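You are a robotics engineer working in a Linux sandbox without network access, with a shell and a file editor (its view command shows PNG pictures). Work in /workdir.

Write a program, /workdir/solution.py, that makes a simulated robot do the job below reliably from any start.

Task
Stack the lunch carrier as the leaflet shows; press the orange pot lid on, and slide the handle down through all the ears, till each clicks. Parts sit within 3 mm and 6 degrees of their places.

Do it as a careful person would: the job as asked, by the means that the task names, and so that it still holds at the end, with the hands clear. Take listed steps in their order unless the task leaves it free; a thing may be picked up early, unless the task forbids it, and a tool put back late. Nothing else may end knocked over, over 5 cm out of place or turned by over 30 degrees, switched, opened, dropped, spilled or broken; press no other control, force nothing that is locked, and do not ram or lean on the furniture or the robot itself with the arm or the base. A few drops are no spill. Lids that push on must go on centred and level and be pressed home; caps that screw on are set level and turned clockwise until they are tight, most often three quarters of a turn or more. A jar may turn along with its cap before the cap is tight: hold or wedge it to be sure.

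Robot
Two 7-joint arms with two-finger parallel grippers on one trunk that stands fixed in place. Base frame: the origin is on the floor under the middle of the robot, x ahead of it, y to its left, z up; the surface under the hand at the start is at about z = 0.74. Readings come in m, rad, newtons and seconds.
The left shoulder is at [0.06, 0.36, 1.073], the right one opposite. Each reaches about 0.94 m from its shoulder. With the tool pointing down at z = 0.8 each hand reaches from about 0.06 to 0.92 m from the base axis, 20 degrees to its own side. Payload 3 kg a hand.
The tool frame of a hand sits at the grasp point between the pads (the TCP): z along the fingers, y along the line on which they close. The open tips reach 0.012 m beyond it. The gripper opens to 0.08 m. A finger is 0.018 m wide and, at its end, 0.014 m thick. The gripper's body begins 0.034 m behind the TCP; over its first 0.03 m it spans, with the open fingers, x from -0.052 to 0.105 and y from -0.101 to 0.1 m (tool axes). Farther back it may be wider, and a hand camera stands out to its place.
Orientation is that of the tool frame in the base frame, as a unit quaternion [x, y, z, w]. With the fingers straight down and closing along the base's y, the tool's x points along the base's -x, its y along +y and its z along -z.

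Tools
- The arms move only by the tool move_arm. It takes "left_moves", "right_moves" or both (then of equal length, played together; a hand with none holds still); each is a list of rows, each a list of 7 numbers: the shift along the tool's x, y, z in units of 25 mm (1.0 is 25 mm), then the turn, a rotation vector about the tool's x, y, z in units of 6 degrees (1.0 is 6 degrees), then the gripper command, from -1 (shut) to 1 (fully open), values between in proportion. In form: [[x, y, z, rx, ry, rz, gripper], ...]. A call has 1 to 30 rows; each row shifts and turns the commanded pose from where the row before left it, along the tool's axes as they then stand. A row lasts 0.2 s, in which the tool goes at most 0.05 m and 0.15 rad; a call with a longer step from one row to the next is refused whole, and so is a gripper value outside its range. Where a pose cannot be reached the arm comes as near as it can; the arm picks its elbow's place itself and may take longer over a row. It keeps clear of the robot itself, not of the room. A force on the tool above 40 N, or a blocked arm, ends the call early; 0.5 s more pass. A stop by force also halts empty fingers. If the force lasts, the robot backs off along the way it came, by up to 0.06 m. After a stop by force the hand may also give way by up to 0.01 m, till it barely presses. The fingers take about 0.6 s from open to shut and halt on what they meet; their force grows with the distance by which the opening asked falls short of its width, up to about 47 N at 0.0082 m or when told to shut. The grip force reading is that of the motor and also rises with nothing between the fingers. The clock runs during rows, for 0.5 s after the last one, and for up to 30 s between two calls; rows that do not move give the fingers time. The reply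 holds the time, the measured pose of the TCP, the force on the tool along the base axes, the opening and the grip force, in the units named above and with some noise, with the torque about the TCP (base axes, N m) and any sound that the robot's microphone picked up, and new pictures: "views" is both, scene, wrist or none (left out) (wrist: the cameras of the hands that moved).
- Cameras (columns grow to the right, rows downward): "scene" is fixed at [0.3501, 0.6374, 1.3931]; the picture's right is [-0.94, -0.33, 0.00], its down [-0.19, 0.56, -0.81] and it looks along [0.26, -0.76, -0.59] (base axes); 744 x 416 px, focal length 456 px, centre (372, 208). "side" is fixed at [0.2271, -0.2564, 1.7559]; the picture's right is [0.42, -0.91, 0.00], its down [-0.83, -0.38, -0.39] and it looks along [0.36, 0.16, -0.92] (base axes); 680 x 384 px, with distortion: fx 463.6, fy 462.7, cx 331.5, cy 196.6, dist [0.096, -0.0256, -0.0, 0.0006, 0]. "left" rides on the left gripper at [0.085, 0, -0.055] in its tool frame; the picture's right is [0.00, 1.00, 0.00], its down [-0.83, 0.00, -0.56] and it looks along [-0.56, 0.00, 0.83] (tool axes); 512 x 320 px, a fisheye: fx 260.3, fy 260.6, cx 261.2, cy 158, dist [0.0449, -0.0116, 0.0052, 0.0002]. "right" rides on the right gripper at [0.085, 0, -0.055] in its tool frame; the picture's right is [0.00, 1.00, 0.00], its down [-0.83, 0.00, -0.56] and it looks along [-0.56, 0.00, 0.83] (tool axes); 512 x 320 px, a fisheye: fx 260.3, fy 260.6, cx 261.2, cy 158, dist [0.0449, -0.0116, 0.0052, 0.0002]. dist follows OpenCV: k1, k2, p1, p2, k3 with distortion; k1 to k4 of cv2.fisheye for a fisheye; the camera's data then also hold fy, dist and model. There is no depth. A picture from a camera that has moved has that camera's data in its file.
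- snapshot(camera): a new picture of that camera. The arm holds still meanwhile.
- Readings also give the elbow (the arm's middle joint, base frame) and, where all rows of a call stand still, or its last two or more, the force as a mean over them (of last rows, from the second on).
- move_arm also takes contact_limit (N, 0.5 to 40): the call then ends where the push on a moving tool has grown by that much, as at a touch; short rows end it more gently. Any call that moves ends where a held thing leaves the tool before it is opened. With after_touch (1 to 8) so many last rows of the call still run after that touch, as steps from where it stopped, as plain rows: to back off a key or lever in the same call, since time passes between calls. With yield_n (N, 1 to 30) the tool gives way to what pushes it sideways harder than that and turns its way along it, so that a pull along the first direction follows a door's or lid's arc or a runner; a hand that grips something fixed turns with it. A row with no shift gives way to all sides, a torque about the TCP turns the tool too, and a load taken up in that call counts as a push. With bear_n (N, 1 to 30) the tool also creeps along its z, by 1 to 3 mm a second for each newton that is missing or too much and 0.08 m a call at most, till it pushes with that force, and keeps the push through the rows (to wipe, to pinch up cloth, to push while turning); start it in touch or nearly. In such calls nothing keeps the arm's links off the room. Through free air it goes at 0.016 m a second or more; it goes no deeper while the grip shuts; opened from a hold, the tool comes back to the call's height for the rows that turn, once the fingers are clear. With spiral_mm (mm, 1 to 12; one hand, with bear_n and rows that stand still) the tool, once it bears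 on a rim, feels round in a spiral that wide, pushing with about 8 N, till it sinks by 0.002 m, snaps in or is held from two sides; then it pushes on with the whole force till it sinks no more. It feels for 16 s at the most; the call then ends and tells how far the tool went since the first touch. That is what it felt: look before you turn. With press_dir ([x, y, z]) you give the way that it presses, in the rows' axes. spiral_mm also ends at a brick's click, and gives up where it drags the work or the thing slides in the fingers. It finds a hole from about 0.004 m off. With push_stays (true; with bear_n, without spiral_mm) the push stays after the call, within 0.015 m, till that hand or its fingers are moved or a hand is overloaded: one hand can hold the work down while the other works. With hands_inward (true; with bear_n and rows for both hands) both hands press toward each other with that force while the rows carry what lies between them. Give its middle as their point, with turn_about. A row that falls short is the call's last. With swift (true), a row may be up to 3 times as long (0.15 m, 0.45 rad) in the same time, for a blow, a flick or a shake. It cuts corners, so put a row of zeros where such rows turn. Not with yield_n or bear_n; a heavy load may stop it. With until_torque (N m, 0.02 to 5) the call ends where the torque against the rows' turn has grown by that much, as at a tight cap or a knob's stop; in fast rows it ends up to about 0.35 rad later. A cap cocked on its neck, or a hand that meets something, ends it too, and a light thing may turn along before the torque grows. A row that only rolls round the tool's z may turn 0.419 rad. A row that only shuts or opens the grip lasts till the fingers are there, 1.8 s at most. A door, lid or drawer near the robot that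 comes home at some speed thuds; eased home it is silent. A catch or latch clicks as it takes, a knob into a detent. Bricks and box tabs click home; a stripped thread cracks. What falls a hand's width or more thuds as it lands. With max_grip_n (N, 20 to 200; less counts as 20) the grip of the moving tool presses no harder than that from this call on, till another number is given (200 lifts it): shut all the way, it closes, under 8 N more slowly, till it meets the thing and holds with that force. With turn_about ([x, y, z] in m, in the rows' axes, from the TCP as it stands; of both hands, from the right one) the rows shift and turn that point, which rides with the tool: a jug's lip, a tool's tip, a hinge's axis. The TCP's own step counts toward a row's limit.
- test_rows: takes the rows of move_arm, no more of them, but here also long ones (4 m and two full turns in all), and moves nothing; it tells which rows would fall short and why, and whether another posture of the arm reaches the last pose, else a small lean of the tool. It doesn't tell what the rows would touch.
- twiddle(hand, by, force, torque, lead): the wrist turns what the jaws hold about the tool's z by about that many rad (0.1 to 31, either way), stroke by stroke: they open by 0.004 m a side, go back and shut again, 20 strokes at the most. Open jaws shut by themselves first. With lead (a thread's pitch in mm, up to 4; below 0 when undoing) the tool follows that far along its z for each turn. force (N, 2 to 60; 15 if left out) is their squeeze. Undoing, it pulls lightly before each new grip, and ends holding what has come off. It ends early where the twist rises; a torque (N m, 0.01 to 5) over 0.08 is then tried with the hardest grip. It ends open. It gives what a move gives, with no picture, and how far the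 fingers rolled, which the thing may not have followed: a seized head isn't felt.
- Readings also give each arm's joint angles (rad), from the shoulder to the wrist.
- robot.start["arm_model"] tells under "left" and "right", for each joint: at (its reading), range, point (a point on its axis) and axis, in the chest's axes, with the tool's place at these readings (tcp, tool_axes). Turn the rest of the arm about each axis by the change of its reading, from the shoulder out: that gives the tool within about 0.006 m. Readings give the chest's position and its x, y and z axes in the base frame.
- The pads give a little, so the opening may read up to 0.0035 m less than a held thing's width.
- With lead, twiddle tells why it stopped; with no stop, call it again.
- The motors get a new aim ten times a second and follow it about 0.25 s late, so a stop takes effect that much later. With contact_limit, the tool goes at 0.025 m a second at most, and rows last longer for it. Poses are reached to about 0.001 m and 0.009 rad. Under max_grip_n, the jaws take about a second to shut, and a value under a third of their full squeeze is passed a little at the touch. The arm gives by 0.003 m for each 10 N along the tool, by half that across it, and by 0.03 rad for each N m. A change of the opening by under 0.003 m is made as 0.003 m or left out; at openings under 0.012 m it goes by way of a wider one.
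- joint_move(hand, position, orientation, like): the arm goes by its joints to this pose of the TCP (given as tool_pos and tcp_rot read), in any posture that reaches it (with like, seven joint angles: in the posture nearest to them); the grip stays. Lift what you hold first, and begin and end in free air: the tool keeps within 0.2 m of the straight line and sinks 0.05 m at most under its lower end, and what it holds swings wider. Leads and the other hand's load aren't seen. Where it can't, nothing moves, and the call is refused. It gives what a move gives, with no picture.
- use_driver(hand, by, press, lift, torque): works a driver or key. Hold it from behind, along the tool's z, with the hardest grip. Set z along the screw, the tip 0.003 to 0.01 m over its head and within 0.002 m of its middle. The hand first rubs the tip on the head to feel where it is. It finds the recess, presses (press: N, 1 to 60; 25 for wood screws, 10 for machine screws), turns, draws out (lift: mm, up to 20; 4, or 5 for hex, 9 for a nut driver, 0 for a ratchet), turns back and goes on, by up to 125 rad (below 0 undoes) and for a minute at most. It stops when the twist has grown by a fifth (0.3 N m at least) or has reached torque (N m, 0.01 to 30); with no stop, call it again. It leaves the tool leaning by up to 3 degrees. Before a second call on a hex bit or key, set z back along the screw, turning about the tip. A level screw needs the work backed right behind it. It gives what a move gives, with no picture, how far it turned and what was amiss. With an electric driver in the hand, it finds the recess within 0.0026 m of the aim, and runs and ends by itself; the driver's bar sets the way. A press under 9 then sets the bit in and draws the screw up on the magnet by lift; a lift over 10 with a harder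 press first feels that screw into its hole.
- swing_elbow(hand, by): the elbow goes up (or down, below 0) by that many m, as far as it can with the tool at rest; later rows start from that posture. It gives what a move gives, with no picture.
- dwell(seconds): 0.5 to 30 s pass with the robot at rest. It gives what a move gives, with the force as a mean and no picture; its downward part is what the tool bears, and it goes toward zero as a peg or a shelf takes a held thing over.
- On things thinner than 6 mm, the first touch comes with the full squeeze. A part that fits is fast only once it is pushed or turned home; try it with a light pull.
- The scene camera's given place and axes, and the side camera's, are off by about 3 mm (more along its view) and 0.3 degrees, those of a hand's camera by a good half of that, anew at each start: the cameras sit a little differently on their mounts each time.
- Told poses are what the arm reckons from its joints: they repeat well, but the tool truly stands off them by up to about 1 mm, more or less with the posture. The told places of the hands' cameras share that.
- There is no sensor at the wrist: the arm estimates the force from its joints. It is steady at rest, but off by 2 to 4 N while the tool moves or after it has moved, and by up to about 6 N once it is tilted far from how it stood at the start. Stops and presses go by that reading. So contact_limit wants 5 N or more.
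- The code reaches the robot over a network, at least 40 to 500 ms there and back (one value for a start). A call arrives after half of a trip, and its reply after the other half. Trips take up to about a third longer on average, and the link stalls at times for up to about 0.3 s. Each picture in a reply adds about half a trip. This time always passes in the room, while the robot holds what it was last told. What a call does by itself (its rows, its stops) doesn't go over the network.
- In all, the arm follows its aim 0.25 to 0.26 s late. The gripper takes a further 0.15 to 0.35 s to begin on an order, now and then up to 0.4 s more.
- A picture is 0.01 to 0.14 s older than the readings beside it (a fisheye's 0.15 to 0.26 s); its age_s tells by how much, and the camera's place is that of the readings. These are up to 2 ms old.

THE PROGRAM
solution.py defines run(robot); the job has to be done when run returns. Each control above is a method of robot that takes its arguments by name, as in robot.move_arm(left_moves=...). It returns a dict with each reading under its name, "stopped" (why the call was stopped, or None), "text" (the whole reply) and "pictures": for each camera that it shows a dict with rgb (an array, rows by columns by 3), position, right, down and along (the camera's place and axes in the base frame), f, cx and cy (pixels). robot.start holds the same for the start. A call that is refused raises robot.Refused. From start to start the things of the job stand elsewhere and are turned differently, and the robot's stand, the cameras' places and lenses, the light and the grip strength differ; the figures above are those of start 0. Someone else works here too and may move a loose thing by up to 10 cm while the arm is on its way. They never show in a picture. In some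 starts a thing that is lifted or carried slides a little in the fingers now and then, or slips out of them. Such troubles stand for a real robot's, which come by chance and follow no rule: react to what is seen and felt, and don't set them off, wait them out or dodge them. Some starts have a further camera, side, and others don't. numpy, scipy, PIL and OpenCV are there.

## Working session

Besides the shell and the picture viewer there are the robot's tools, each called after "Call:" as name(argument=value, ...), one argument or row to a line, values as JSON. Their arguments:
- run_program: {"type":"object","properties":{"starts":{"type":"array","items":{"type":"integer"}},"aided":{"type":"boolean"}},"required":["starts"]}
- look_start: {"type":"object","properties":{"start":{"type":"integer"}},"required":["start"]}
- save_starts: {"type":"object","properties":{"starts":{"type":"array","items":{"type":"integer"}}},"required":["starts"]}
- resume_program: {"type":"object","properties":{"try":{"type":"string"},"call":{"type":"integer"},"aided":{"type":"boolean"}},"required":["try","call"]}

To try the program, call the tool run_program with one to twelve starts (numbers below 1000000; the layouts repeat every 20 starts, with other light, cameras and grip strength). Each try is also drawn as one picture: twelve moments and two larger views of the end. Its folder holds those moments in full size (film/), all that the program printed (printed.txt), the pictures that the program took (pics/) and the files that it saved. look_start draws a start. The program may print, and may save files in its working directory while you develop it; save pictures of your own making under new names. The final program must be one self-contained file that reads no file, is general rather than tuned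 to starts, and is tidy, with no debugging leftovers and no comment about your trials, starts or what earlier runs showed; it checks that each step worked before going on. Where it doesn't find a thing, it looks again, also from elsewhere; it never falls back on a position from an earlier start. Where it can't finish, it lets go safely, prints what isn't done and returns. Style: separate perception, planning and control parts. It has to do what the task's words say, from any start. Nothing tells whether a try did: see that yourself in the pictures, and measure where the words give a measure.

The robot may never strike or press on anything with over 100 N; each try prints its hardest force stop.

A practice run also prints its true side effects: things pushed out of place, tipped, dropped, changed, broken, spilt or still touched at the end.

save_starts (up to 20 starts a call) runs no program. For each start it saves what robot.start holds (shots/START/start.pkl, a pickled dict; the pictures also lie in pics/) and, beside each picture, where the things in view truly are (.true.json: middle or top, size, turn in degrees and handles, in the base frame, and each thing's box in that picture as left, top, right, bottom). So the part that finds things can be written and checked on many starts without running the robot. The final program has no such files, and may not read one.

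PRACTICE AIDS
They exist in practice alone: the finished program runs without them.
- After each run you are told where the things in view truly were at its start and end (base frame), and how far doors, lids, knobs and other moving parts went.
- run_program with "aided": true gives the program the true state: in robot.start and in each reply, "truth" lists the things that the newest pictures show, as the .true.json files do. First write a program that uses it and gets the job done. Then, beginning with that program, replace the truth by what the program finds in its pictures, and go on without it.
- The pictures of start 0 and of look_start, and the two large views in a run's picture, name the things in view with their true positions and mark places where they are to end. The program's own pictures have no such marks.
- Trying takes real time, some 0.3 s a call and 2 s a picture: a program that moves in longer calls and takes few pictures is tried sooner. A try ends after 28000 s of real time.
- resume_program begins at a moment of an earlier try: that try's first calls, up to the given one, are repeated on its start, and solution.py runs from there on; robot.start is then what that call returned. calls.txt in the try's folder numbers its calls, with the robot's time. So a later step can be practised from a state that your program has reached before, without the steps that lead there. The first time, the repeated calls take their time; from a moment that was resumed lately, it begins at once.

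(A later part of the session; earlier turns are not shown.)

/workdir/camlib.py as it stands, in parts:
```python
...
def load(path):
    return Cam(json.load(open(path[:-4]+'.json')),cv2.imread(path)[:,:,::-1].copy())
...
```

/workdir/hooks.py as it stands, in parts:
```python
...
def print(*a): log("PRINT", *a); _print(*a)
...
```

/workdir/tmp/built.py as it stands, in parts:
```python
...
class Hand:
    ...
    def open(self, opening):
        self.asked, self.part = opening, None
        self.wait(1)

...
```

```bash
cd /workdir && cat src/50_plan.py src/60_hand.py
```

```text
# =============================================================================
# Planning
# =============================================================================

# pose: the tool in the part's frame; open_to, let_go: openings before and after the hold;
# width: what the opening reads with the part held; force: the limit of the squeeze.
Grasp = namedtuple("Grasp", "pose open_to let_go width force")
Plan = namedtuple("Plan", "cost side grasp goal")

FULL_GRIP, SOFT_GRIP = 200, 20
CAMERA_ROUND_RIM = deg(57.6)  # how far round a tin the camera stands from the fingers on its wall


def grasps_of(part):
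    """The ways to hold a part: tins by the wall where a flower is in view, the rest by their middle."""
    if part is HANDLE:
        return [Grasp(frame((HANDLE.half_span, 0.006, -0.024), np.array([Z, -X, -Y]).T), 0.02, 0.02, 0.003, FULL_GRIP)]
    if part.has_ears:
        return [Grasp(pointing_down(0.0535 * radial(angle) + (part.height - 0.008) * Z, angle - sign * np.pi / 2),
                      0.026, 0.016, 0.003, FULL_GRIP)
                for angle in deg(np.arange(0, 360, 10)) for sign in (-1, 1)
                if abs(wrap(angle, np.pi)) > deg(38) and abs(wrap(angle + sign * CAMERA_ROUND_RIM, np.pi)) > deg(28)]
    height, *rest = {INNER_LID: (0.018, 0.050, 0.036, 0.021, FULL_GRIP),
                     TOP_LID: (0.030, 0.050, 0.036, 0.021, FULL_GRIP),
                     POT: (0.028, 0.060, 0.045, 0.037, SOFT_GRIP),
                     POT_LID: (0.0135, 0.062, 0.049, 0.042, SOFT_GRIP)}[part]
    return [Grasp(pointing_down(height * Z, yaw), *rest) for yaw in deg(np.arange(0, 360, 15))]


def posts_of(part, pose):
    """Upright cylinders that cover a part: rows of x, y, radius and the height of the top."""
    if part is HANDLE:
        spots = [(x, 0, -z) for x in (-HANDLE.half_span, HANDLE.half_span) for z in np.arange(0, 0.2, 0.016)]
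        spots += [(x, 0, 0) for x in np.arange(-0.048, 0.05, 0.016)]
        return np.array([(x, y, 0.010, z + 0.009) for x, y, z in apply(pose, spots)])
    lean = abs(np.sin(tilt_of(pose)))
    posts = [(*pose[:2, 3], s.radius, pose[2, 3] + s.high + lean * s.radius) for s in part.solids]
    if part.has_ears:
        ears = apply(pose, [(sign * 0.059, 0, part.ear_high) for sign in (-1, 1)])
        posts += [(x, y, 0.017, z) for x, y, z in ears]
    return np.array(posts)


def hand_blocks(opening):
    """The hand as blocks: their middle along the tool's x, half length, half width and lower face."""
    return np.array([(0, 0.010, opening / 2 + 0.015, -0.012), (0, 0.011, opening / 2 + 0.027, 0.008),
                     (0.0265, 0.0785, 0.101, 0.034)])


class Arm:
    """Where an arm reaches with ease."""

    def __init__(self, side, shoulder):
        self.side, self.shoulder, self.sign = side, np.asarray(shoulder), 1 if side == "left" else -1

    def azimuth(self, tool):
        away = tool[:3, 3] - self.shoulder
        return np.arctan2(away[1], away[0])

    def roll(self, tool):
        """How far the tool is turned from the middle of the wrist's range."""
        return wrap(yaw_of(tool) - self.azimuth(tool) + self.sign * deg(45))

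    def heading(self, tool):
        """The tool's yaw, counted the way that the wrist can turn."""
        return self.roll(tool) + self.azimuth(tool) - self.sign * deg(45)

    def stretch(self, tool):
        """The distance from the shoulder to the wrist."""
        away = tool[:3, 3] - 0.207 * tool[:3, 2] - self.shoulder
        along = away @ tool[:3, 2]
        return np.hypot(along, np.linalg.norm(away - along * tool[:3, 2]) - 0.088)

    def strain(self, tool):
        stretch = self.stretch(tool)
        if not 0.25 < stretch < 0.70 or abs(self.roll(tool)) > deg(140):
            return np.inf
        return 0.3 * (self.heading(tool) - self.azimuth(tool) / 2) ** 2 + 30 * max(0.0, stretch - 0.66)


class Planner:
    """Chooses hands, grasps and spots."""

    def __init__(self, arms, scene):
        self.arms, self.scene = arms, scene

    def posts(self, *skipped):
        return np.vstack([posts_of(*entry) for entry in self.scene.others(*skipped)] + [np.zeros((0, 4))])

    def clearance(self, tool, opening, posts):
        """The gap that the hand keeps when it comes down to this pose.

        It also keeps off the leaflet, which leans back behind the parts.
        """
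        gaps, into = [0.05], inverse(pointing_down(tool[:3, 3], yaw_of(tool)))
        places = posts[:, :2] @ into[:2, :2].T + into[:2, 3]
        for middle, half_length, half_width, face in hand_blocks(opening):
            low = tool[2, 3] + face - 0.1 * np.sin(np.pi - tilt_of(tool)) * (face > 0.03)
            beyond = np.maximum(abs(places - (middle, 0)) - (half_length, half_width), 0)
            gaps += list(np.maximum(np.linalg.norm(beyond, axis=1) - posts[:, 2], low - posts[:, 3]))
            farthest = tool[0, 3] + middle * tool[0, 0] + half_length * abs(tool[0, 0]) + half_width * abs(tool[0, 1])
            gaps.append(self.scene.board[:, 0, 0].max() + 0.02 + 0.6 * (low - self.scene.level) - farthest)
        return min(gaps)

    def effort(self, side, tool, opening, posts):
        strain = self.arms[side].strain(tool)
        if strain == np.inf:
            return strain
        gap = self.clearance(tool, opening, posts)
        return np.inf if gap < -0.02 else strain + 40 * max(0.0, 0.025 - gap) + 600 * max(0.0, 0.002 - gap)

    def transfer(self, part, start, goal, sides=("right", "left")):
        """The easiest way for one hand to take the part from the start to the goal, or None."""
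        def near(pose):
            stack = self.scene.stack
            in_stack = flat_distance(pose, self.scene.poses[CREAM_TIN]) < 0.03 and part is not CREAM_TIN
            return self.posts(part, *(stack if in_stack else ()))

        from_posts, to_posts, plans = near(start), near(goal), []
        goals = [goal @ turn(Z, yaw) for yaw in deg(np.arange(0, 360, 180 if part.has_ears else 15))]
        for side in sides:
            takes = [(self.effort(side, start @ g.pose, g.open_to, from_posts), g) for g in grasps_of(part)]
            for cost, grasp in takes if part.has_ears else [min(takes, key=lambda take: take[0])]:
                plans += [Plan(cost + self.effort(side, end @ grasp.pose, grasp.let_go, to_posts), side, grasp, end)
                          for end in goals if cost < np.inf]
        best = min(plans, key=lambda plan: plan.cost, default=None)
        return best if best and best.cost < np.inf else None

    def free_spots(self, part):
        """Places on the board with room for the part, each with the gap to its nearest neighbour."""
        spots = np.array([spot for spot in WORK_GRID[::2, ::2].reshape(-1, 2)
                          if cv2.pointPolygonTest(self.scene.board, tuple(spot), True) > part.radius])
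        posts = self.posts(part)
        gaps = (np.linalg.norm(spots[:, None] - posts[:, :2], axis=2) - posts[:, 2]).min(1)
        gaps -= part.ear_reach if part.has_ears else part.radius
        return [(spot, gap) for spot, gap in zip(spots, gaps) if gap > 0.008]

    def route(self, part, goal):
        """The next leg of the part's way to the goal: all of it, or to a spot where it changes hands."""
        start = self.scene.poses[part]
        direct = self.transfer(part, start, goal)
        if direct and direct.cost < 5:
            return direct
        options = [direct] if direct else []
        spots = [(spot, gap) for spot, gap in self.free_spots(part)
                 if all(arm.strain(pointing_down([*spot, self.scene.level + 0.03])) < np.inf for arm in self.arms.values())]
        for spot, gap in sorted(spots, key=lambda pair: -pair[1])[:60:4]:
            for yaw in deg([0, 45, 90, 135] if part.has_ears else [0]):
                halt = upright([*spot, self.scene.level], yaw)
                first, second = self.transfer(part, start, halt), self.transfer(part, halt, goal)
                if first and second:
                    options.append(first._replace(cost=first.cost + second.cost + 3 + 40 * max(0.0, 0.04 - gap)))
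        return min(options, key=lambda plan: plan.cost, default=None)

    def resting_place(self, side, part, tool, held):
        """A free spot nearby on which this hand can stand the part that it holds."""
        now, posts = tool @ held, self.posts(part)

        def cost(pose, gap):
            return (self.effort(side, pose @ inverse(held), 0.05, posts) + 10 * flat_distance(pose, now)
                    + 100 * max(0.0, 0.04 - gap))

        options = [(upright([*spot, self.scene.level], yaw_of(now) + yaw), gap)
                   for spot, gap in self.free_spots(part)[::3] for yaw in deg([0, -60, 60])]
        return min(options, key=lambda option: cost(*option))[0]

    def base_pose(self):
        """Where the cream tin should stand: as it does if that will do, else as near to that as may be.

        The right hand has to reach it and to pass beside the stack for the small parts, and the
        ears have to point roughly ahead for that hand to bring the handle in from the side.
        """
        now, poses = self.scene.poses[CREAM_TIN], self.scene.poses
        room = {POT: 0.14, POT_LID: 0.14, GREEN_TIN: 0.16, RED_TIN: 0.17, INNER_LID: 0.16, TOP_LID: 0.16}
        handle = posts_of(HANDLE, poses[HANDLE])[:, :2]

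        def drawback(spot):
            cramped = sum(max(0.0, gap - np.linalg.norm(spot - poses[part][:2, 3])) for part, gap in room.items())
            cramped += max(0.0, 0.085 - np.linalg.norm(handle - spot, axis=1).min())
            stretch = self.arms["right"].stretch(pointing_down([*spot, self.scene.level + 0.03]))
            return 100 * cramped + 300 * max(0.0, stretch - 0.68)

        yaw = wrap(yaw_of(now), np.pi)
        if deg(-30) < yaw < deg(20) and drawback(now[:2, 3]) < 1:
            return None
        steps = [(spot, np.linalg.norm(spot - now[:2, 3])) for spot, _ in self.free_spots(CREAM_TIN)]
        spot, _ = min(steps + [(now[:2, 3], 0.0)],
                      key=lambda pair: drawback(pair[0]) + 20 * pair[1] + 150 * max(0.0, pair[1] - 0.042))
        return upright([*spot, self.scene.level], deg(-5))

    def travel_height(self, start, end, load, skipped):
        """How high the tool has to be on a straight way for what hangs `load` below it to pass."""
        posts, way = self.posts(*skipped), end[:2, 3] - start[:2, 3]
        share = np.clip((posts[:, :2] - start[:2, 3]) @ way / (way @ way + 1e-9), 0, 1)
        aside = np.linalg.norm(posts[:, :2] - start[:2, 3] - share[:, None] * way, axis=1) - posts[:, 2]
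        return max([self.scene.level, *posts[aside < 0.15, 3]]) + load + 0.02


# =============================================================================
# Control
# =============================================================================

class Setback(Exception):
    """A step did not go as planned; it can be tried again after a new look."""


class Hand:
    """One arm with its gripper and camera."""

    def __init__(self, robot, side):
        self.robot, self.side = robot, side
        self.arm = Arm(side, np.add(robot.start["chest position"], robot.start["arm_model"][side]["point"][1]))
        self.read(robot.start)
        self.in_tool, self.mount = inverse(self.pose) @ camera_pose(robot.start["pictures"][side]), np.zeros(6)
        self.asked, self.clicked, self.parked = 0.08, False, False
        self.part = self.grasp = self.held = None  # what it holds, how, and that part's pose in the tool frame

    def read(self, reply):
        self.reply = reply
        turned = Rotation.from_quat(reply[self.side + "_tcp_rot"]).as_matrix()
        self.pose = frame(reply[self.side + "_tool_pos"], turned)
        self.opening = reply[self.side + "_opening"]
        self.lift_force = reply[self.side + "_ft_force"][2]

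    def send(self, twists, **options):
        """Plays the twists as rows. Gives the reason if they were cut short."""
        rows = [[*map(float, np.r_[twist[:3] / 0.025, twist[3:] / deg(6)]), self.asked / 0.04 - 1] for twist in twists]
        self.parked = False
        for first in range(0, len(rows), 30):
            try:
                self.read(self.robot.move_arm(**{self.side + "_moves": rows[first:first + 30]}, **options))
            except self.robot.Refused as refusal:
                raise Setback(f"a move was refused ({refusal})")
            self.clicked |= bool(re.search(r"heard:.*(click|snap)", self.reply["text"]))
            if self.part and (self.opening < 0.4 * self.grasp.width or "left the tool" in str(self.reply["stopped"])):
                lost, self.part = self.part, None
                raise Setback(f"the {lost} slipped out of the fingers")
            if self.reply["stopped"]:
                return self.reply["stopped"]
        return None

    def twists_to(self, target, step):
        """Even steps along a straight line, with the yaw changing the way that the wrist can turn."""
        start, (yaw_from, yaw_to) = self.pose, (self.arm.heading(self.pose), self.arm.heading(target))
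        upright_from, upright_to = turn(Z, -yaw_from) @ start, turn(Z, -yaw_to) @ target
        lean, way = rotvec(inverse(upright_from) @ upright_to), target[:3, 3] - start[:3, 3]
        angle = np.hypot(yaw_to - yaw_from, np.linalg.norm(lean))
        count = int(max(np.linalg.norm(way) / step, angle / min(0.13, 5 * step))) + 1
        poses = [frame(start[:3, 3] + s * way,
                       (turn(Z, yaw_from + s * (yaw_to - yaw_from)) @ upright_from @ turn(lean, s))[:3, :3])
                 for s in np.linspace(0, 1, count + 1)]
        return [twist_between(a, b) for a, b in zip(poses, poses[1:])]

    def move(self, target, step=None):
        """Goes through free air to the target, at `step` metres a row."""
        stopped = self.send(self.twists_to(target, step or (0.025 if self.part else 0.04)))
        miss = twist_between(self.pose, target)
        if stopped or np.linalg.norm(miss[:3]) > 0.012 or np.linalg.norm(miss[3:]) > deg(4):
            raise Setback(f"the {self.side} arm did not get where it was sent ({stopped})")

    def feel(self, target, step=0.002, limit=6):
        """Goes slowly towards the target. True if it touched something on the way."""
        return bool(self.send(self.twists_to(target, step), contact_limit=limit))

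    def rise(self, height):
        if self.pose[2, 3] < height - 0.003:
            self.move(at_height(self.pose, height))

    def travel(self, target, height):
        """Goes up to the height, across, and down to the target."""
        self.rise(height)
        self.move(at_height(target, max(height, target[2, 3])))
        if target[2, 3] < height - 0.003:
            self.move(target)

    def wait(self, rows, **options):
        return self.send([np.zeros(6)] * rows, **options)

    def open(self, opening):
        self.asked, self.part = opening, None
        self.wait(1)

    def shut(self, force=FULL_GRIP):
        self.asked = 0.0
        self.wait(1, max_grip_n=force)

    def look(self):
        self.wait(2, views="wrist")
        view = View(self.reply["pictures"][self.side], self.pose[:3, 3], self.in_tool, self.mount, self.opening)
        self.pose = view.tool
        return view

    def look_at_load(self, others):
        """A picture, in which the held part's pose in the hand is measured anew."""
        view = self.look()
        held = held_pose(self.part, self.held, view, others)
        if held is None:
            raise Setback(f"the {self.part} does not sit in the hand as it should")
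        self.held = held
        return view

    def tool_for(self, goal):
        """The tool pose that brings the held part to the goal."""
        return goal @ inverse(self.held)

    def park(self):
        if not self.parked:
            self.rise(1.02)
            self.move(pointing_down(self.arm.shoulder + (0.32, self.arm.sign * 0.17, 0.01)))
            self.parked = True
```

```bash
cd /workdir && cat src/70_job.py hooks.py build.sh
```

```text
# Where the cameras stand for a survey: two distances ahead, and the y of the left and the right one.
SURVEYS = [((0.49, 0.62), (0.17, -0.27)), ((0.42, 0.56), (0.04, -0.40)), ((0.52, 0.64), (0.30, -0.15))]


def agree(a, b, distance, angle=np.pi):
    """Whether two poses of a part lie this close in place, and in yaw up to a half turn."""
    return np.linalg.norm(a[:3, 3] - b[:3, 3]) < distance and abs(a[:3, 0] @ b[:3, 0]) > np.cos(min(angle, np.pi / 2))


class Job:
    """The steps of the leaflet, and what to do when one of them goes wrong."""

    def __init__(self, robot):
        self.hands = {side: Hand(robot, side) for side in ("left", "right")}
        self.scene = Scene()
        self.planner = Planner({side: hand.arm for side, hand in self.hands.items()}, self.scene)
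        self.calibrated, self.unsure = False, True

    def use(self, side):
        """Gives one hand, with the other out of its way."""
        for hand in self.hands.values():
            if hand.side != side:
                hand.park()
        return self.hands[side]

    # ---- Looking --------------------------------------------------------------------------

    def survey(self):
        """Finds all parts from above; from other places, too, if one is missing."""
        for distances, sides in SURVEYS:
            for hand in self.hands.values():
                if self.calibrated:
                    hand.park()
                hand.open(0.08)
            views = []
            for x, lean in zip(distances, deg([25, 15])):
                for hand, y in zip(self.hands.values(), sides):
                    attitude = pointing_down((0, 0, 0)) @ turn(Y, lean)
                    hand.move(shift(x, y, 1.15) @ attitude @ shift(*-hand.in_tool[:3, 3]))
                    views.append(hand.look())
            if not self.calibrated:
                calibrate(views[0::2])
                calibrate(views[1::2])
                self.calibrated = True
            missing = self.scene.survey(views)
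            if not missing:
                return
        raise Setback("not found: " + ", ".join(map(str, missing)))

    # ---- Taking and leaving ---------------------------------------------------------------

    def go_over(self, hand, tool, load=0.012):
        skipped = [hand.part] if hand.part else []
        hand.travel(tool, self.planner.travel_height(hand.pose, tool, load, skipped))

    def approach(self, part, plan_for):
        """Brings a hand over the part and measures it there. Gives the plan that fits what is seen."""
        for _ in range(3):
            before, plan = self.scene.poses[part], plan_for()
            if plan is None:
                raise Setback(f"no way to take the {part}")
            hand = self.use(plan.side)
            hand.asked = plan.grasp.open_to
            self.go_over(hand, raised(before @ plan.grasp.pose, 0.07))
            if not self.scene.measure_loose(part, hand.look()):
                raise Setback(f"the {part} is not where it was")
            if agree(before, self.scene.poses[part], 0.015, deg(8)):
                return hand, plan
        raise Setback(f"the {part} does not stand still")

    def take(self, hand, part, grasp):
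        """Closes on a part that the hand is over, and lifts it clear."""
        before = self.scene.poses[part]
        hand.move(before @ grasp.pose @ shift(z=-0.03))
        if not self.scene.measure_loose(part, hand.look()) or not agree(before, self.scene.poses[part], 0.005, deg(4)):
            raise Setback(f"the {part} has moved")
        tool = self.scene.poses[part] @ grasp.pose
        hand.move(tool @ shift(z=-0.026))
        if hand.feel(tool, step=0.004) and not agree(hand.pose, tool, 0.003):
            raise Setback(f"the hand met something on its way to the {part}")
        hand.shut(grasp.force)
        hand.wait(2)
        if abs(hand.opening - grasp.width) > max(0.0018, 0.15 * grasp.width):
            hand.open(grasp.open_to)
            raise Setback(f"the fingers missed the {part}")
        hand.part, hand.grasp, hand.held = part, grasp, inverse(hand.pose) @ self.scene.poses.pop(part)
        hand.move(raised(hand.pose, 0.025), step=0.01)
        hand.look_at_load(self.scene.others())

    def carry(self, hand, goal, gap):
        """Brings the held part to hang the gap over the goal."""
        load = hand.pose[2, 3] - (hand.pose @ hand.held)[2, 3]
        self.go_over(hand, hand.tool_for(raised(goal, gap)), load)

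    def let_go(self, hand):
        """Opens and draws back. Gives the pose at which the part was left."""
        left_at = hand.pose @ hand.held
        hand.open(hand.grasp.let_go)
        hand.move(raised(hand.pose, 0.05), step=0.015)
        return left_at

    def set_down(self, hand, goal):
        """Stands the held part on the board."""
        part = hand.part
        self.carry(hand, goal, 0.012)
        hand.look_at_load(self.scene.others())
        hand.feel(hand.tool_for(raised(goal, -0.005)))
        if abs((hand.pose @ hand.held)[2, 3] - goal[2, 3]) > 0.006:
            raise Setback(f"something is in the way of the {part}")
        self.scene.poses[part] = self.let_go(hand)
        if not self.scene.measure_loose(part, hand.look()):
            raise Setback(f"the {part} is not where it was put")

    # ---- Stacking -------------------------------------------------------------------------

    def seat_of(self, part, like=None):
        """The part's pose in the stack; of those that will do, the one that is turned most like `like`."""
        seat = SEATS[part]
        support = self.scene.poses[seat.support]
        yaw = yaw_of(support)
        if like is not None:
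            yaw = yaw_of(like) + (wrap(yaw - yaw_of(like), np.pi) if part.has_ears else 0.0)
        return upright(support[:3, 3] + seat.height * Z, yaw)

    def is_seated(self, part, pose):
        seat = self.seat_of(part, pose)
        high = pose[2, 3] - seat[2, 3]
        small = part.radius < 0.04
        return (flat_distance(pose, seat) < 0.0025 and high < (0.006 if small else 0.002)
                and tilt_of(pose) < deg(6 if small else 2) and abs(wrap(yaw_of(pose) - yaw_of(seat))) < deg(2.5))

    def line_up(self, hand, goal, views):
        """Steers the held part, by eye, until it hangs true just over the rim that takes it."""
        part, seat = hand.part, SEATS[hand.part]
        for turn_number in range(6):
            views = views[:1] + [hand.look_at_load(self.scene.others())]
            if not self.scene.measure_stack(views):
                raise Setback(f"the {seat.support} is not where it was")
            goal = self.seat_of(part, goal)
            over = raised(goal, seat.entry - seat.height + 0.005)
            miss = twist_between(over, hand.pose @ hand.held)
            log('   miss', tw(miss))
            if np.hypot(*miss[:2]) < 0.0004 and abs(miss[2]) < 0.002 and np.linalg.norm(miss[3:]) < deg(0.8):
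                break
            hand.move(hand.tool_for(over), step=0.01)
        return goal, views

    def put_in_stack(self, hand, goal):
        part, seat, views = hand.part, SEATS[hand.part], []
        self.carry(hand, goal, Tin.height + self.scene.poses[RED_TIN if part.radius < 0.04 else seat.support][2, 3]
                   - goal[2, 3] + 0.02)
        for _ in range(4):
            goal, views = self.line_up(hand, goal, views)
            hand.feel(hand.tool_for(raised(goal, -0.0015)))
            if part in (INNER_LID, POT, POT_LID):
                if (hand.pose @ hand.held)[2, 3] < goal[2, 3] + 0.0035:
                    break
            else:
                hand.look_at_load(self.scene.others())
                if self.is_seated(part, hand.pose @ hand.held):
                    break
            hand.move(raised(hand.pose, seat.entry - seat.height + 0.008), step=0.01)
        else:
            raise Setback(f"the {part} does not go into its seat")
        self.scene.poses[part] = left_at = self.let_go(hand)
        pose = self.scene.measure_placed(part, self.seat_of(part, left_at), hand.look())
        if pose is None or not self.is_seated(part, pose):
            raise Setback(f"the {part} did not stay in its seat")
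        self.scene.poses[part] = at_height(upright(pose[:3, 3], yaw_of(pose)), goal[2, 3])
        self.scene.stack.append(part)

    def stack(self, part):
        """Brings a round part into the stack, by way of the board if it has to change hands."""
        for _ in range(3):
            hand, plan = self.approach(part, lambda: self.planner.route(part, self.seat_of(part)))
            self.take(hand, part, plan.grasp)
            if flat_distance(plan.goal, self.seat_of(part)) < 0.02:
                return self.put_in_stack(hand, plan.goal)
            self.set_down(hand, plan.goal)
        raise Setback(f"the {part} does not get to the stack")

    def ready_base(self):
        """Measures the cream tin, and stands it better if the later steps need that."""
        def plan_for():
            return self.planner.route(CREAM_TIN, self.planner.base_pose() if self.planner.base_pose() is not None
                                      else self.scene.poses[CREAM_TIN])

        for _ in range(3):
            hand, plan = self.approach(CREAM_TIN, plan_for)
            if self.planner.base_pose() is None:
                return
            self.take(hand, CREAM_TIN, plan.grasp)
            self.set_down(hand, plan.goal)
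            if flat_distance(plan.goal, self.scene.poses[CREAM_TIN]) < 0.01:
                return

    def press(self, hand, spot, yaw, more=False):
        """Presses down on a spot with the shut fingertips, harder and harder, until it clicks."""
        tool = pointing_down(spot + 0.011 * Z, yaw)
        hand.shut()
        hand.move(raised(tool, 0.012))
        hand.move(raised(tool, 0.008))
        hand.clicked = False
        hand.feel(raised(tool, -0.05))
        touch, pushed = hand.pose, np.zeros(6)
        log("touch", hand.pose[2, 3], hand.lift_force, hand.clicked)
        for _ in range(22):
            if hand.clicked and not more or hand.lift_force > 36:
                break
            step = np.r_[twist_between(hand.pose, touch)[:2], 0.003, 0, 0, 0]
            stopped = hand.send([step / 3] * 3)
            pushed = pushed + step if not stopped else np.zeros(6)
            log("push", tw(twist_between(touch, hand.pose)), hand.reply[hand.side + "_ft_force"], hand.clicked, stopped)
            if stopped:
                break
        sunk = twist_between(touch, hand.pose)[2]
        hand.send([-(pushed - [0, 0, sunk, 0, 0, 0]) / 4] * 4)
        hand.move(raised(hand.pose, 0.05), step=0.015)
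        return hand.clicked

    def press_pot_lid(self):
        hand = self.use('right')
        if not self.press(hand, self.scene.poses[POT_LID][:3, 3] + POT_LID.height * Z, yaw_of(hand.pose)):
            raise Setback("the pot lid did not click")

    def fit_handle(self):
        grasp, level = grasps_of(HANDLE)[0], self.scene.level
        hand, plan = self.approach(HANDLE, lambda: Plan(0, "right", grasp, None))
        self.take(hand, HANDLE, grasp)
        top = self.scene.poses[RED_TIN]
        home = upright([*top[:2, 3], level + 0.21], wrap(yaw_of(top), np.pi) + np.pi)
        over = at_height(home, top[2, 3] + Tin.ear_high + HANDLE.leg_length + 0.02)
        tool = hand.tool_for(over)
        hand.rise(level + 0.25)
        hand.move(frame([*hand.pose[:2, 3], tool[2, 3] + 0.04], tool[:3, :3]))
        hand.look_at_load(self.scene.others())
        log("held", tw(twist_between(inverse(grasp.pose), hand.held)))
        hand.move(raised(hand.tool_for(over), 0.04))
        hand.move(hand.tool_for(over))
        hand.look_at_load(self.scene.others())
        log("held", tw(twist_between(inverse(grasp.pose), hand.held)))
        hand.move(hand.tool_for(over))
        hand.look()
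        left = self.hands["left"]
        eye = over[:3, 3] + (-0.12, 0.22, -0.1)
        left.move(pointing_down(eye, deg(-60)) @ turn(Y, deg(30)) @ shift(*-left.in_tool[:3, 3]))
        left.look()
        hand.feel(hand.tool_for(raised(home, 0.028)), step=0.005, limit=8)
        left.look()
        hand.open(0.03)
        left.look()
        left.park()
        hand.move(hand.pose @ shift(z=-0.07), step=0.015)
        hand.rise(level + 0.3)
        hand.move(pointing_down(home[:3, 3] + 0.08 * Z, yaw_of(home) + np.pi))
        hand.look()
        self.press(hand, home[:3, 3] + 0.035 * Z, yaw_of(hand.pose), True)
        hand.look()

    # ---- The whole job --------------------------------------------------------------------

    def free_hands(self):
        """Leaves whatever a hand still holds on the board, and takes the hands up."""
        for hand in self.hands.values():
            if hand.part:
                hand.move(raised(hand.pose, 0.03), step=0.01)
                self.set_down(hand, self.planner.resting_place(hand.side, hand.part, hand.pose, hand.held))
        for hand in self.hands.values():
            hand.park()

    def attempt(self, step, *arguments):
        """Does a step; after a setback it looks at everything anew and tries again."""
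        for tries_left in range(4, -1, -1):
            try:
                if self.unsure:
                    if self.calibrated:
                        self.free_hands()
                    self.survey()
                    self.unsure = False
                return step(*arguments)
            except Setback as setback:
                self.unsure = True
                if not tries_left:
                    raise
                print(f"Looking again: {setback}.")


def run(robot):
    job = Job(robot)
    job.attempt(job.ready_base)
    for part in SEATS:
        job.attempt(job.stack, part)
        if part is POT_LID:
            job.attempt(job.press_pot_lid)
    job.fit_handle()
    for hand in job.hands.values():
        hand.park()


# ---- dev hooks ----
import pickle, sys, traceback
np.set_printoptions(precision=1, suppress=True, linewidth=200)
LOG = []
def log(*a): LOG.append(" ".join(str(x) for x in a))
class Recorder:
    def __init__(s, robot): s.robot = robot; s.start = robot.start; s.Refused = robot.Refused; s.calls = []
    def __getattr__(s, name):
        def call(**k):
            r = getattr(s.robot, name)(**k)
            s.calls.append((name, k, {**r, "pictures": {c: {a: b for a, b in p.items() if a != "rgb"} for c, p in r.get("pictures", {}).items()}}))
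            heard = [l for l in r["text"].splitlines() if "heard" in l]
            if r.get("stopped") or heard: log("   #%d" % len(s.calls), str(r.get("stopped"))[:70], *heard)
            return r
        return call
REC = [None]
def ncall(): return len(REC[0].calls)
def _wrap(cls, name, after=None, before=None):
    f = getattr(cls, name)
    def g(*a, **k):
        if before: before(*a)
        r = f(*a, **k)
        if after: after(r, *a)
        return r
    setattr(cls, name, g)
def tw(t): return np.r_[t[:3] * 1000, np.degrees(t[3:])]
TRACKS = []
_refit = refit
def refit(part, poses, views, *a):
    t = _refit(part, poses, views, *a); TRACKS.append((ncall(), part, t, views[-1].load))
    log("     fit #%d" % ncall(), part, "sup %.2f sh %.2f" % (t.support, t.share), "d", tw(twist_between(poses[0], t.pose)), "z %.1f" % (t.pose[2, 3] * 1000)); return t
for _n in ("survey", "ready_base", "stack", "take", "set_down", "put_in_stack", "press", "fit_handle", "recover"):
    if hasattr(Job, _n): _wrap(Job, _n, before=lambda s, *a, n=_n: log("#%d" % ncall(), n, *[getattr(x, "side", x) for x in a if isinstance(x, (Hand, RoundPart, Handle))]))
_wrap(Job, "is_seated", lambda r, s, part, pose: log("   seated?", r, tw(twist_between(s.seat_of(part, pose), pose))))
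_wrap(Hand, "feel", lambda r, s, t, *a: log("   feel #%d" % ncall(), r, tw(twist_between(t, s.pose)), "F", s.reply[s.side + "_ft_force"]))
_wrap(Hand, "shut", lambda r, s, *a: log("   shut", s.opening, s.reply[s.side + "_grasp_force"]))
_wrap(Scene, "survey", lambda r, s, v: log("   found level %.1f" % (s.level * 1000), "missing", r))
_print = print
def print(*a): log("PRINT", *a); _print(*a)
_run = run
def run(robot):
    REC[0] = rec = Recorder(robot)
    try: _run(rec)
    except Exception as e:
        log(traceback.format_exc()); _print("EXC", repr(e), "at call", ncall())
    if type(robot).__name__ != "Replay":
        open("log.txt", "w").write("\n".join(LOG) + "\n"); pickle.dump((robot.start, rec.calls), open("rec.pkl", "wb"))
#!/bin/sh
cd /workdir; if [ "$1" = final ]; then cat src/*.py > solution.py; else cat src/*.py hooks.py $1 > solution.py; fi; python -c "import solution"
```

```bash
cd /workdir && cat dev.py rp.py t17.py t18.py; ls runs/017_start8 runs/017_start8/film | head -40
```

```text
import glob,pickle,types,sys
_m={}
exec(compile(''.join(open(f).read() for f in sorted(glob.glob('/workdir/src/*.py'))),'/workdir/tmp/built.py','exec'),_m)
open('/workdir/tmp/built.py','w').write(''.join(open(f).read() for f in sorted(glob.glob('/workdir/src/*.py'))))
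globals().update({k:v for k,v in _m.items() if not k.startswith('__')})
np.set_printoptions(precision=2,suppress=True,linewidth=170)
NAMES={'cream rice tin':CREAM_TIN,'green vegetable tin':GREEN_TIN,'red tempeh tin':RED_TIN,'yellow inner lid':INNER_LID,'cream top lid':TOP_LID,'sambal pot':POT,'orange pot lid':POT_LID,'strap handle':HANDLE}
def true_poses(T):
    out={}
    for n,t in T.items():
        if n not in NAMES: continue
        p=NAMES[n]; c=np.array(t['centre'])
        if p is HANDLE: out[p]=upright([c[0],c[1],0.7595],deg(t['yaw']))@turn(X,np.pi/2)@shift(z=0.0915)
        else:
            if t['tilt']>2: continue
            out[p]=upright([c[0],c[1],t['foot_top_z'][0]],deg(t['yaw']))
    return out
def tool_of(r,h): return frame(r[h+'_tool_pos'],Rotation.from_quat(r[h+'_tcp_rot']).as_matrix())
def dataset(pattern='runs/006_start*/data.pkl'):
    for f in sorted(glob.glob(pattern)):
        D=[d for d in pickle.load(open(f,'rb')) if d['cam'] in('left','right')]; M={'left':np.zeros(6),'right':np.zeros(6)}
        IT={d['cam']:inverse(tool_of(d['read'],d['cam']))@camera_pose(d['pic']) for d in D if d['tag']=='start'}
        for d in D:
            d['it']=IT[d['cam']]; IT[d['cam']][:3,3]=(0.085,0,-0.055); d['view']=View(d['pic'],(camera_pose(d['pic'])@inverse(IT[d['cam']]))[:3,3],IT[d['cam']],M[d['cam']],d['read'][d['cam']+'_opening']); d['poses']=true_poses(d['truth'])
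        yield f.split('/')[1],D,M
def draw(view,tracks,scale=2,mask=True):
    im=cv2.resize(np.clip(view.rgb,0,255).astype(np.uint8),None,fx=scale,fy=scale,interpolation=cv2.INTER_CUBIC)
    if mask:
        m=cv2.resize(view.free.astype(np.uint8),None,fx=scale,fy=scale,interpolation=cv2.INTER_NEAREST); im[cv2.Canny((m*255).astype(np.uint8),50,100)>0]=(0,120,255)
    for t in tracks:
        e,_=t.visible_edges(view,t.pose)
        if len(e):
            for u in (view.pixels(apply(t.pose,e[:,:3]))+0.5)*scale-0.5: cv2.circle(im,tuple(int(round(k*16)) for k in u),12,(255,0,255),-1,cv2.LINE_AA,4)
    return im[::-1,::-1]
def save(ims,cols,path='tmp/a.png'):
    ims=list(ims)
    while len(ims)%cols: ims.append(np.zeros_like(ims[0]))
    cv2.imwrite(path,np.vstack([np.hstack(ims[j:j+cols]) for j in range(0,len(ims),cols)])[:,:,::-1])

def calibrated(pattern='runs/006_start*/data.pkl'):
    for name,D,M in dataset(pattern):
        for h in M: calibrate([d['view'] for d in D if d['tag'] in('start','survey') and d['cam']==h])
        for d in D: d['view']._free=None
        yield name,D,M
"""helpers: pictures of a recorded run"""
from dev import *
import os
def load_run(name):
    st,calls=pickle.load(open(f'/workdir/runs/{name}/rec.pkl','rb'))
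    files={h:sorted(glob.glob(f'/workdir/runs/{name}/pics/*_{h}.png')) for h in('left','right','scene','side')}
    idx={h:(1 if files[h] and os.path.basename(files[h][0]).startswith('000') else 0) for h in files}
    for _,k,r in calls:
        for h,p in r.get('pictures',{}).items():
            p['file']=files[h][idx[h]]; idx[h]+=1
    return st,calls
def rgb(p): return cv2.imread(p['file'])[:,:,::-1].copy()
def pic(calls,k):
    h,p=next(iter(calls[k-1][2]['pictures'].items())); return h,dict(p,rgb=rgb(p))
def crops(name,ks,box=(156,60,366,300),scale=2,cols=4,gain=1.0,gamma=1.0):
    st,calls=load_run(name); ims=[]
    for k in ks:
        im=pic(calls,k)[1]['rgb'][box[1]:box[3],box[0]:box[2]]
        im=np.clip(255*(im/255.)**gamma*gain,0,255).astype(np.uint8)
        im=np.ascontiguousarray(cv2.resize(im,None,fx=scale,fy=scale,interpolation=cv2.INTER_CUBIC)); cv2.putText(im,str(k),(4,16),0,0.5,(255,255,0)); ims.append(im)
    save(ims,cols)
def views_of(name):
    st,calls=load_run(name); M={}; IT={}; V={}
    for h in('left','right'):
        IT[h]=inverse(tool_of(st,h))@camera_pose(st['pictures'][h]); M[h]=np.zeros(6)
    def view(k):
        h,p=pic(calls,k); r=calls[k-1][2]
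        return View(p,np.array(r[h+'_tool_pos']),IT[h],M[h],r[h+'_opening'])
    ks=[k+1 for k,c in enumerate(calls) if c[2].get('pictures')][:4]
    vs=[view(k) for k in ks]; calibrate(vs[0::2]); calibrate(vs[1::2])
    return calls,view
def truth(calls,k): return {NAMES[t['name']]:t for t in calls[k-1][2]['truth'] if t['name'] in NAMES}
def tw(t): return np.r_[t[:3]*1000,np.degrees(t[3:])]
from dev import *
import json,time
arms={'left':Arm('left',[0.06,0.36,1.073]),'right':Arm('right',[0.06,-0.36,1.073])}
def layout(i):
    T={}
    for f in glob.glob(f'shots/{i}/pics/*.true.json'):
        for t in json.load(open(f))['things']: t['tilt']=0; T[t['name']]=t
    T['cream top lid']['foot_top_z'][0]=0.752
    b=np.array(T['grey work board']['centre'][:2]); return true_poses(T),np.float32([b+k for k in ((.165,.425),(.165,-.425),(-.165,-.425),(-.165,.425))])[:,None]
if __name__=='__main__':
  for i in range(20):
    sc=Scene(); sc.levels=[0.752]; sc.poses,sc.board=layout(i); pl=Planner(arms,sc); t0=time.time()
    b=pl.base_pose(); out=f'{i} '
    if b is not None:
        p=pl.route(CREAM_TIN,b); out+=f'base {flat_distance(b,sc.poses[CREAM_TIN])*1000:.0f}mm '+(f'{p.side[0]}{p.cost:.1f}' if p else 'NONE'); sc.poses[CREAM_TIN]=b
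    for part,seat in SEATS.items():
        goal=raised(sc.poses[seat.support],seat.height); out+=f' | {part.name[:5]}'
        for k in range(3):
            p=pl.route(part,goal)
            if not p: out+=' NONE'; break
            out+=f' {p.side[0]}{p.cost:.1f}({np.degrees(arms[p.side].heading(sc.poses[part]@p.grasp.pose)):.0f},{np.degrees(arms[p.side].heading(p.goal@p.grasp.pose)):.0f})'; sc.poses[part]=p.goal
            if flat_distance(p.goal,goal)<0.001: break
        sc.poses[part]=goal; sc.stack.append(part)
    print(out,f'{time.time()-t0:.1f}s')
from dev import *
import time
for name,D,M in calibrated():
    S=[d for d in D if d['tag']=='survey']; V=[d['view'] for d in S]; sc=Scene(); t0=time.time()
    miss=sc.survey(V); b=np.array(S[0]['truth']['grey work board']['centre'][:2])
    print(name,miss,round(sc.level*1000,1),(sc.board[:,0].min(0)-b)*1000,(sc.board[:,0].max(0)-b)*1000,np.array([np.linalg.norm((sc.poses[p]-T)[:3,3])*1000 for p,T in S[0]['poses'].items()]),f'{time.time()-t0:.0f}s',flush=True)
runs/017_start8:
calls.txt
film
film.png
log.txt
pics
printed.txt
rec.pkl
solution.py

runs/017_start8/film:
00_0s.png
01_39s.png
02_58s.png
03_82s.png
04_99s.png
05_130s.png
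06_153s.png
07_191s.png
08_226s.png
09_284s.png
10_333s.png
11_407s.png
```

```bash
cd /workdir && python - <<'E'
import json,glob,pickle,numpy as np
for s in range(20):
    d={}
    for f in glob.glob(f'shots/{s}/**/*.true.json',recursive=True):
        j=json.load(open(f))
        for t in (j if isinstance(j,list) else j.get('things',j)):
            d[t['name']]=t
    if s==0: print({k:v for k,v in d.items()})
    st=pickle.load(open(f'shots/{s}/start.pkl','rb'))
    def p(t):
        m=t.get('middle') or t.get('top') or t.get('centre'); return "%4.0f,%4.0f"%(m[0]*1000,m[1]*1000)
    print(s,' | '.join(k[:5]+' '+p(d[k]) for k in sorted(d)), np.round(st['left_tool_pos'],2),np.round(st['right_tool_pos'],2))
E
```

```text
{'cream rice tin': {'name': 'cream rice tin', 'centre': [0.686, -0.252, 0.779], 'size': [0.141, 0.11, 0.054], 'yaw': 72.0, 'tilt': 0, 'foot_top_z': [0.752, 0.806], 'box': [51, 169, 124, 234]}, 'green vegetable tin': {'name': 'green vegetable tin', 'centre': [0.676, 0.013, 0.779], 'size': [0.141, 0.11, 0.054], 'yaw': -90.0, 'tilt': 0, 'foot_top_z': [0.752, 0.806], 'box': [179, 167, 271, 238]}, 'yellow inner lid': {'name': 'yellow inner lid', 'centre': [0.709, 0.178, 0.761], 'size': [0.103, 0.103, 0.019], 'yaw': -18.0, 'tilt': 0, 'foot_top_z': [0.752, 0.771], 'box': [294, 182, 353, 226]}, 'red tempeh tin': {'name': 'red tempeh tin', 'centre': [0.456, 0.009, 0.779], 'size': [0.141, 0.11, 0.054], 'yaw': 86.0, 'tilt': 0, 'foot_top_z': [0.752, 0.806], 'box': [142, 8, 274, 115]}, 'sambal pot': {'name': 'sambal pot', 'centre': [0.564, -0.122, 0.766], 'size': [0.038, 0.038, 0.028], 'yaw': 119.0, 'tilt': 0, 'foot_top_z': [0.752, 0.78], 'box': [116, 121, 147, 153]}, 'cream top lid': {'name': 'cream top lid', 'centre': [0.491, 0.218, 0.768], 'size': [0.11, 0.11,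 0.033], 'yaw': 180.0, 'tilt': 0, 'foot_top_z': [0.752, 0.785], 'box': [333, 41, 415, 125]}, 'orange pot lid': {'name': 'orange pot lid', 'centre': [0.563, -0.28, 0.757], 'size': [0.044, 0.044, 0.011], 'yaw': 32.0, 'tilt': 0, 'foot_top_z': [0.752, 0.763], 'box': [45, 122, 68, 149]}, 'strap handle': {'name': 'strap handle', 'centre': [0.598, -0.417, 0.76], 'size': [0.128, 0.015, 0.201], 'yaw': -90.0, 'tilt': 90, 'foot_top_z': [0.752, 0.767], 'box': [-22, 98, 57, 195]}, 'grey work board': {'name': 'grey work board', 'centre': [0.59, -0.187, 0.746], 'size': [0.86, 0.34, 0.012], 'yaw': -90.0, 'tilt': 0, 'foot_top_z': [0.74, 0.752], 'box': [-47, 30, 405, 220]}}
0 cream  686,-252 | cream  491, 218 | green  676,  13 | grey   590,-187 | orang  563,-280 | red t  456,   9 | samba  564,-122 | strap  598,-417 | yello  709, 178 [0.48 0.07 1.02] [ 0.5  -0.43  1.05]
1 cream  656,-118 | cream  442, 287 | green  646, 122 | grey   560, -78 | lunch  911, 154 | orang  492,-159 | red t  468, 104 | samba  531, -29 | strap  569,-308 | yello  647, 277 [0.6  0.23 1.04] [ 0.62 -0.31  1.07]
2 cream  544,-288 | cream  352, 191 | green  577, -19 | grey   490,-219 | orang  423,-262 | red t  372,  12 | samba  418,-168 | strap  497,-449 | yello  578, 136 [0.41 0.03 1.11] [ 0.42 -0.33  1.06]
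3 cream  590,-180 | cream  470, 260 | green  635,  20 | grey   550,-180 | orang  492,-230 | red t  472,   0 | samba  491,-111 | strap  560,-410 | yello  635, 175 [0.41 0.05 1.09] [ 0.53 -0.41  1.06]
4 cream  768, -93 | cream  563, 332 | green  737, 117 | grey   652, -83 | lunch  981, 167 | orang  570,-173 | red t  527,  70 | samba  561, -80 | strap  662,-313 | yello  774, 288 [0.65 0.22 1.09] [ 0.56 -0.34  1.  ]
5 cream  742, -50 | cream  593, 320 | green  783, 150 | grey   702, -51 | lunch 1004, 220 | orang  646,-128 | red t  623, 148 | samba  630,   8 | strap  715,-281 | yello  781, 305 [0.63 0.25 1.08] [ 0.66 -0.2   1.06]
6 cream  710,-149 | cream  536, 233 | green  679,  15 | grey   598,-186 | lunch  956,  50 | orang  587,-239 | red t  519,  12 | samba  493,-111 | strap  613,-416 | yello  676, 170 [0.58 0.11 1.04] [ 0.47 -0.29  1.05]
7 cream  609, -93 | cream  408, 325 | green  585, 120 | grey   500, -80 | lunch  869, 150 | orang  440,-149 | red t  406, 115 | samba  409, -23 | strap  510,-310 | yello  606, 294 [0.52 0.19 1.08] [ 0.51 -0.24  1.09]
8 cream  659,-145 | cream  460, 297 | green  635, 121 | grey   548, -78 | lunch  899, 141 | orang  471,-132 | red t  437,  55 | samba  449, -47 | strap  556,-308 | yello  637, 276 [0.55 0.16 1.1 ] [ 0.47 -0.2   1.01]
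9 cream  602,-276 | cream  456, 194 | green  635, -30 | grey   550,-230 | lunch  881,  18 | orang  450,-290 | red t  441, -54 | samba  450,-200 | strap  560,-460 | yello  669, 130 [0.65 0.04 1.1 ] [ 0.48 -0.37  1.06]
10 cream  551,-110 | cream  397, 310 | green  583, 139 | grey   498, -62 | lunch  816, 185 | orang  398,-122 | red t  423, 138 | samba  431,   7 | strap  508,-292 | yello  582, 294 [0.51 0.23 1.05] [ 0.49 -0.25  1.05]
11 cream  668,-164 | cream  491, 291 | green  633, 107 | grey   547, -93 | lunch  910, 163 | orang  485,-166 | red t  449,  61 | samba  445, -50 | strap  555,-323 | yello  633, 262 [0.64 0.19 1.06] [ 0.45 -0.29  1.04]
12 cream  542,-201 | cream  358, 243 | green  585,  20 | grey   500,-180 | orang  421,-218 | red t  393,  -5 | samba  428,-150 | strap  510,-410 | yello  585, 175 [0.41 0.06 1.07] [ 0.5  -0.31  1.1 ]
13 cream  680,-157 | cream  521, 282 | green  691,  67 | grey   605,-132 | lunch  896, 169 | orang  521,-223 | red t  512,  39 | samba  505,-102 | strap  614,-363 | yello  691, 222 [0.67 0.12 1.05] [ 0.45 -0.31  1.05]
14 cream  752,-187 | cream  518, 179 | green  727,   1 | grey   646,-200 | lunch  974,  51 | orang  557,-272 | red t  540,   0 | samba  616,-205 | strap  660,-430 | yello  759, 159 [0.58 0.11 1.  ] [ 0.56 -0.32  1.08]
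15 cream  645,-121 | cream  516, 232 | green  721,  60 | grey   601,-142 | orang  503,-205 | red t  479,  32 | samba  527,-102 | strap  618,-372 | yello  675, 215 [0.5  0.17 1.02] [ 0.53 -0.32  1.08]
16 cream  674,-210 | cream  446, 189 | green  643,  28 | grey   554,-170 | lunch  861, 117 | orang  501,-225 | red t  501,  12 | samba  496,-144 | strap  559,-401 | yello  646, 183 [0.62 0.15 1.1 ] [ 0.52 -0.43  1.01]
17 cream  742,-134 | cream  524, 204 | green  747,  24 | grey   662,-176 | lunch  961, 115 | orang  664,-266 | red t  534, -15 | samba  587,-161 | strap  671,-406 | yello  748, 179 [0.61 0.12 1.08] [ 0.58 -0.37  1.04]
18 cream  618,-178 | cream  445, 221 | green  641,  14 | grey   547,-174 | orang  495,-260 | red t  427,  35 | samba  504, -80 | strap  556,-404 | yello  632, 181 [0.41 0.05 1.11] [ 0.44 -0.27  1.02]
19 cream  640, -80 | cream  543, 346 | green  680,  96 | grey   600, -80 | lunch  897, 166 | orang  545,-140 | red t  463, 171 | samba  536, -46 | strap  610,-310 | yello  685, 275 [0.58 0.28 1.09] [ 0.55 -0.19  1.01]
```

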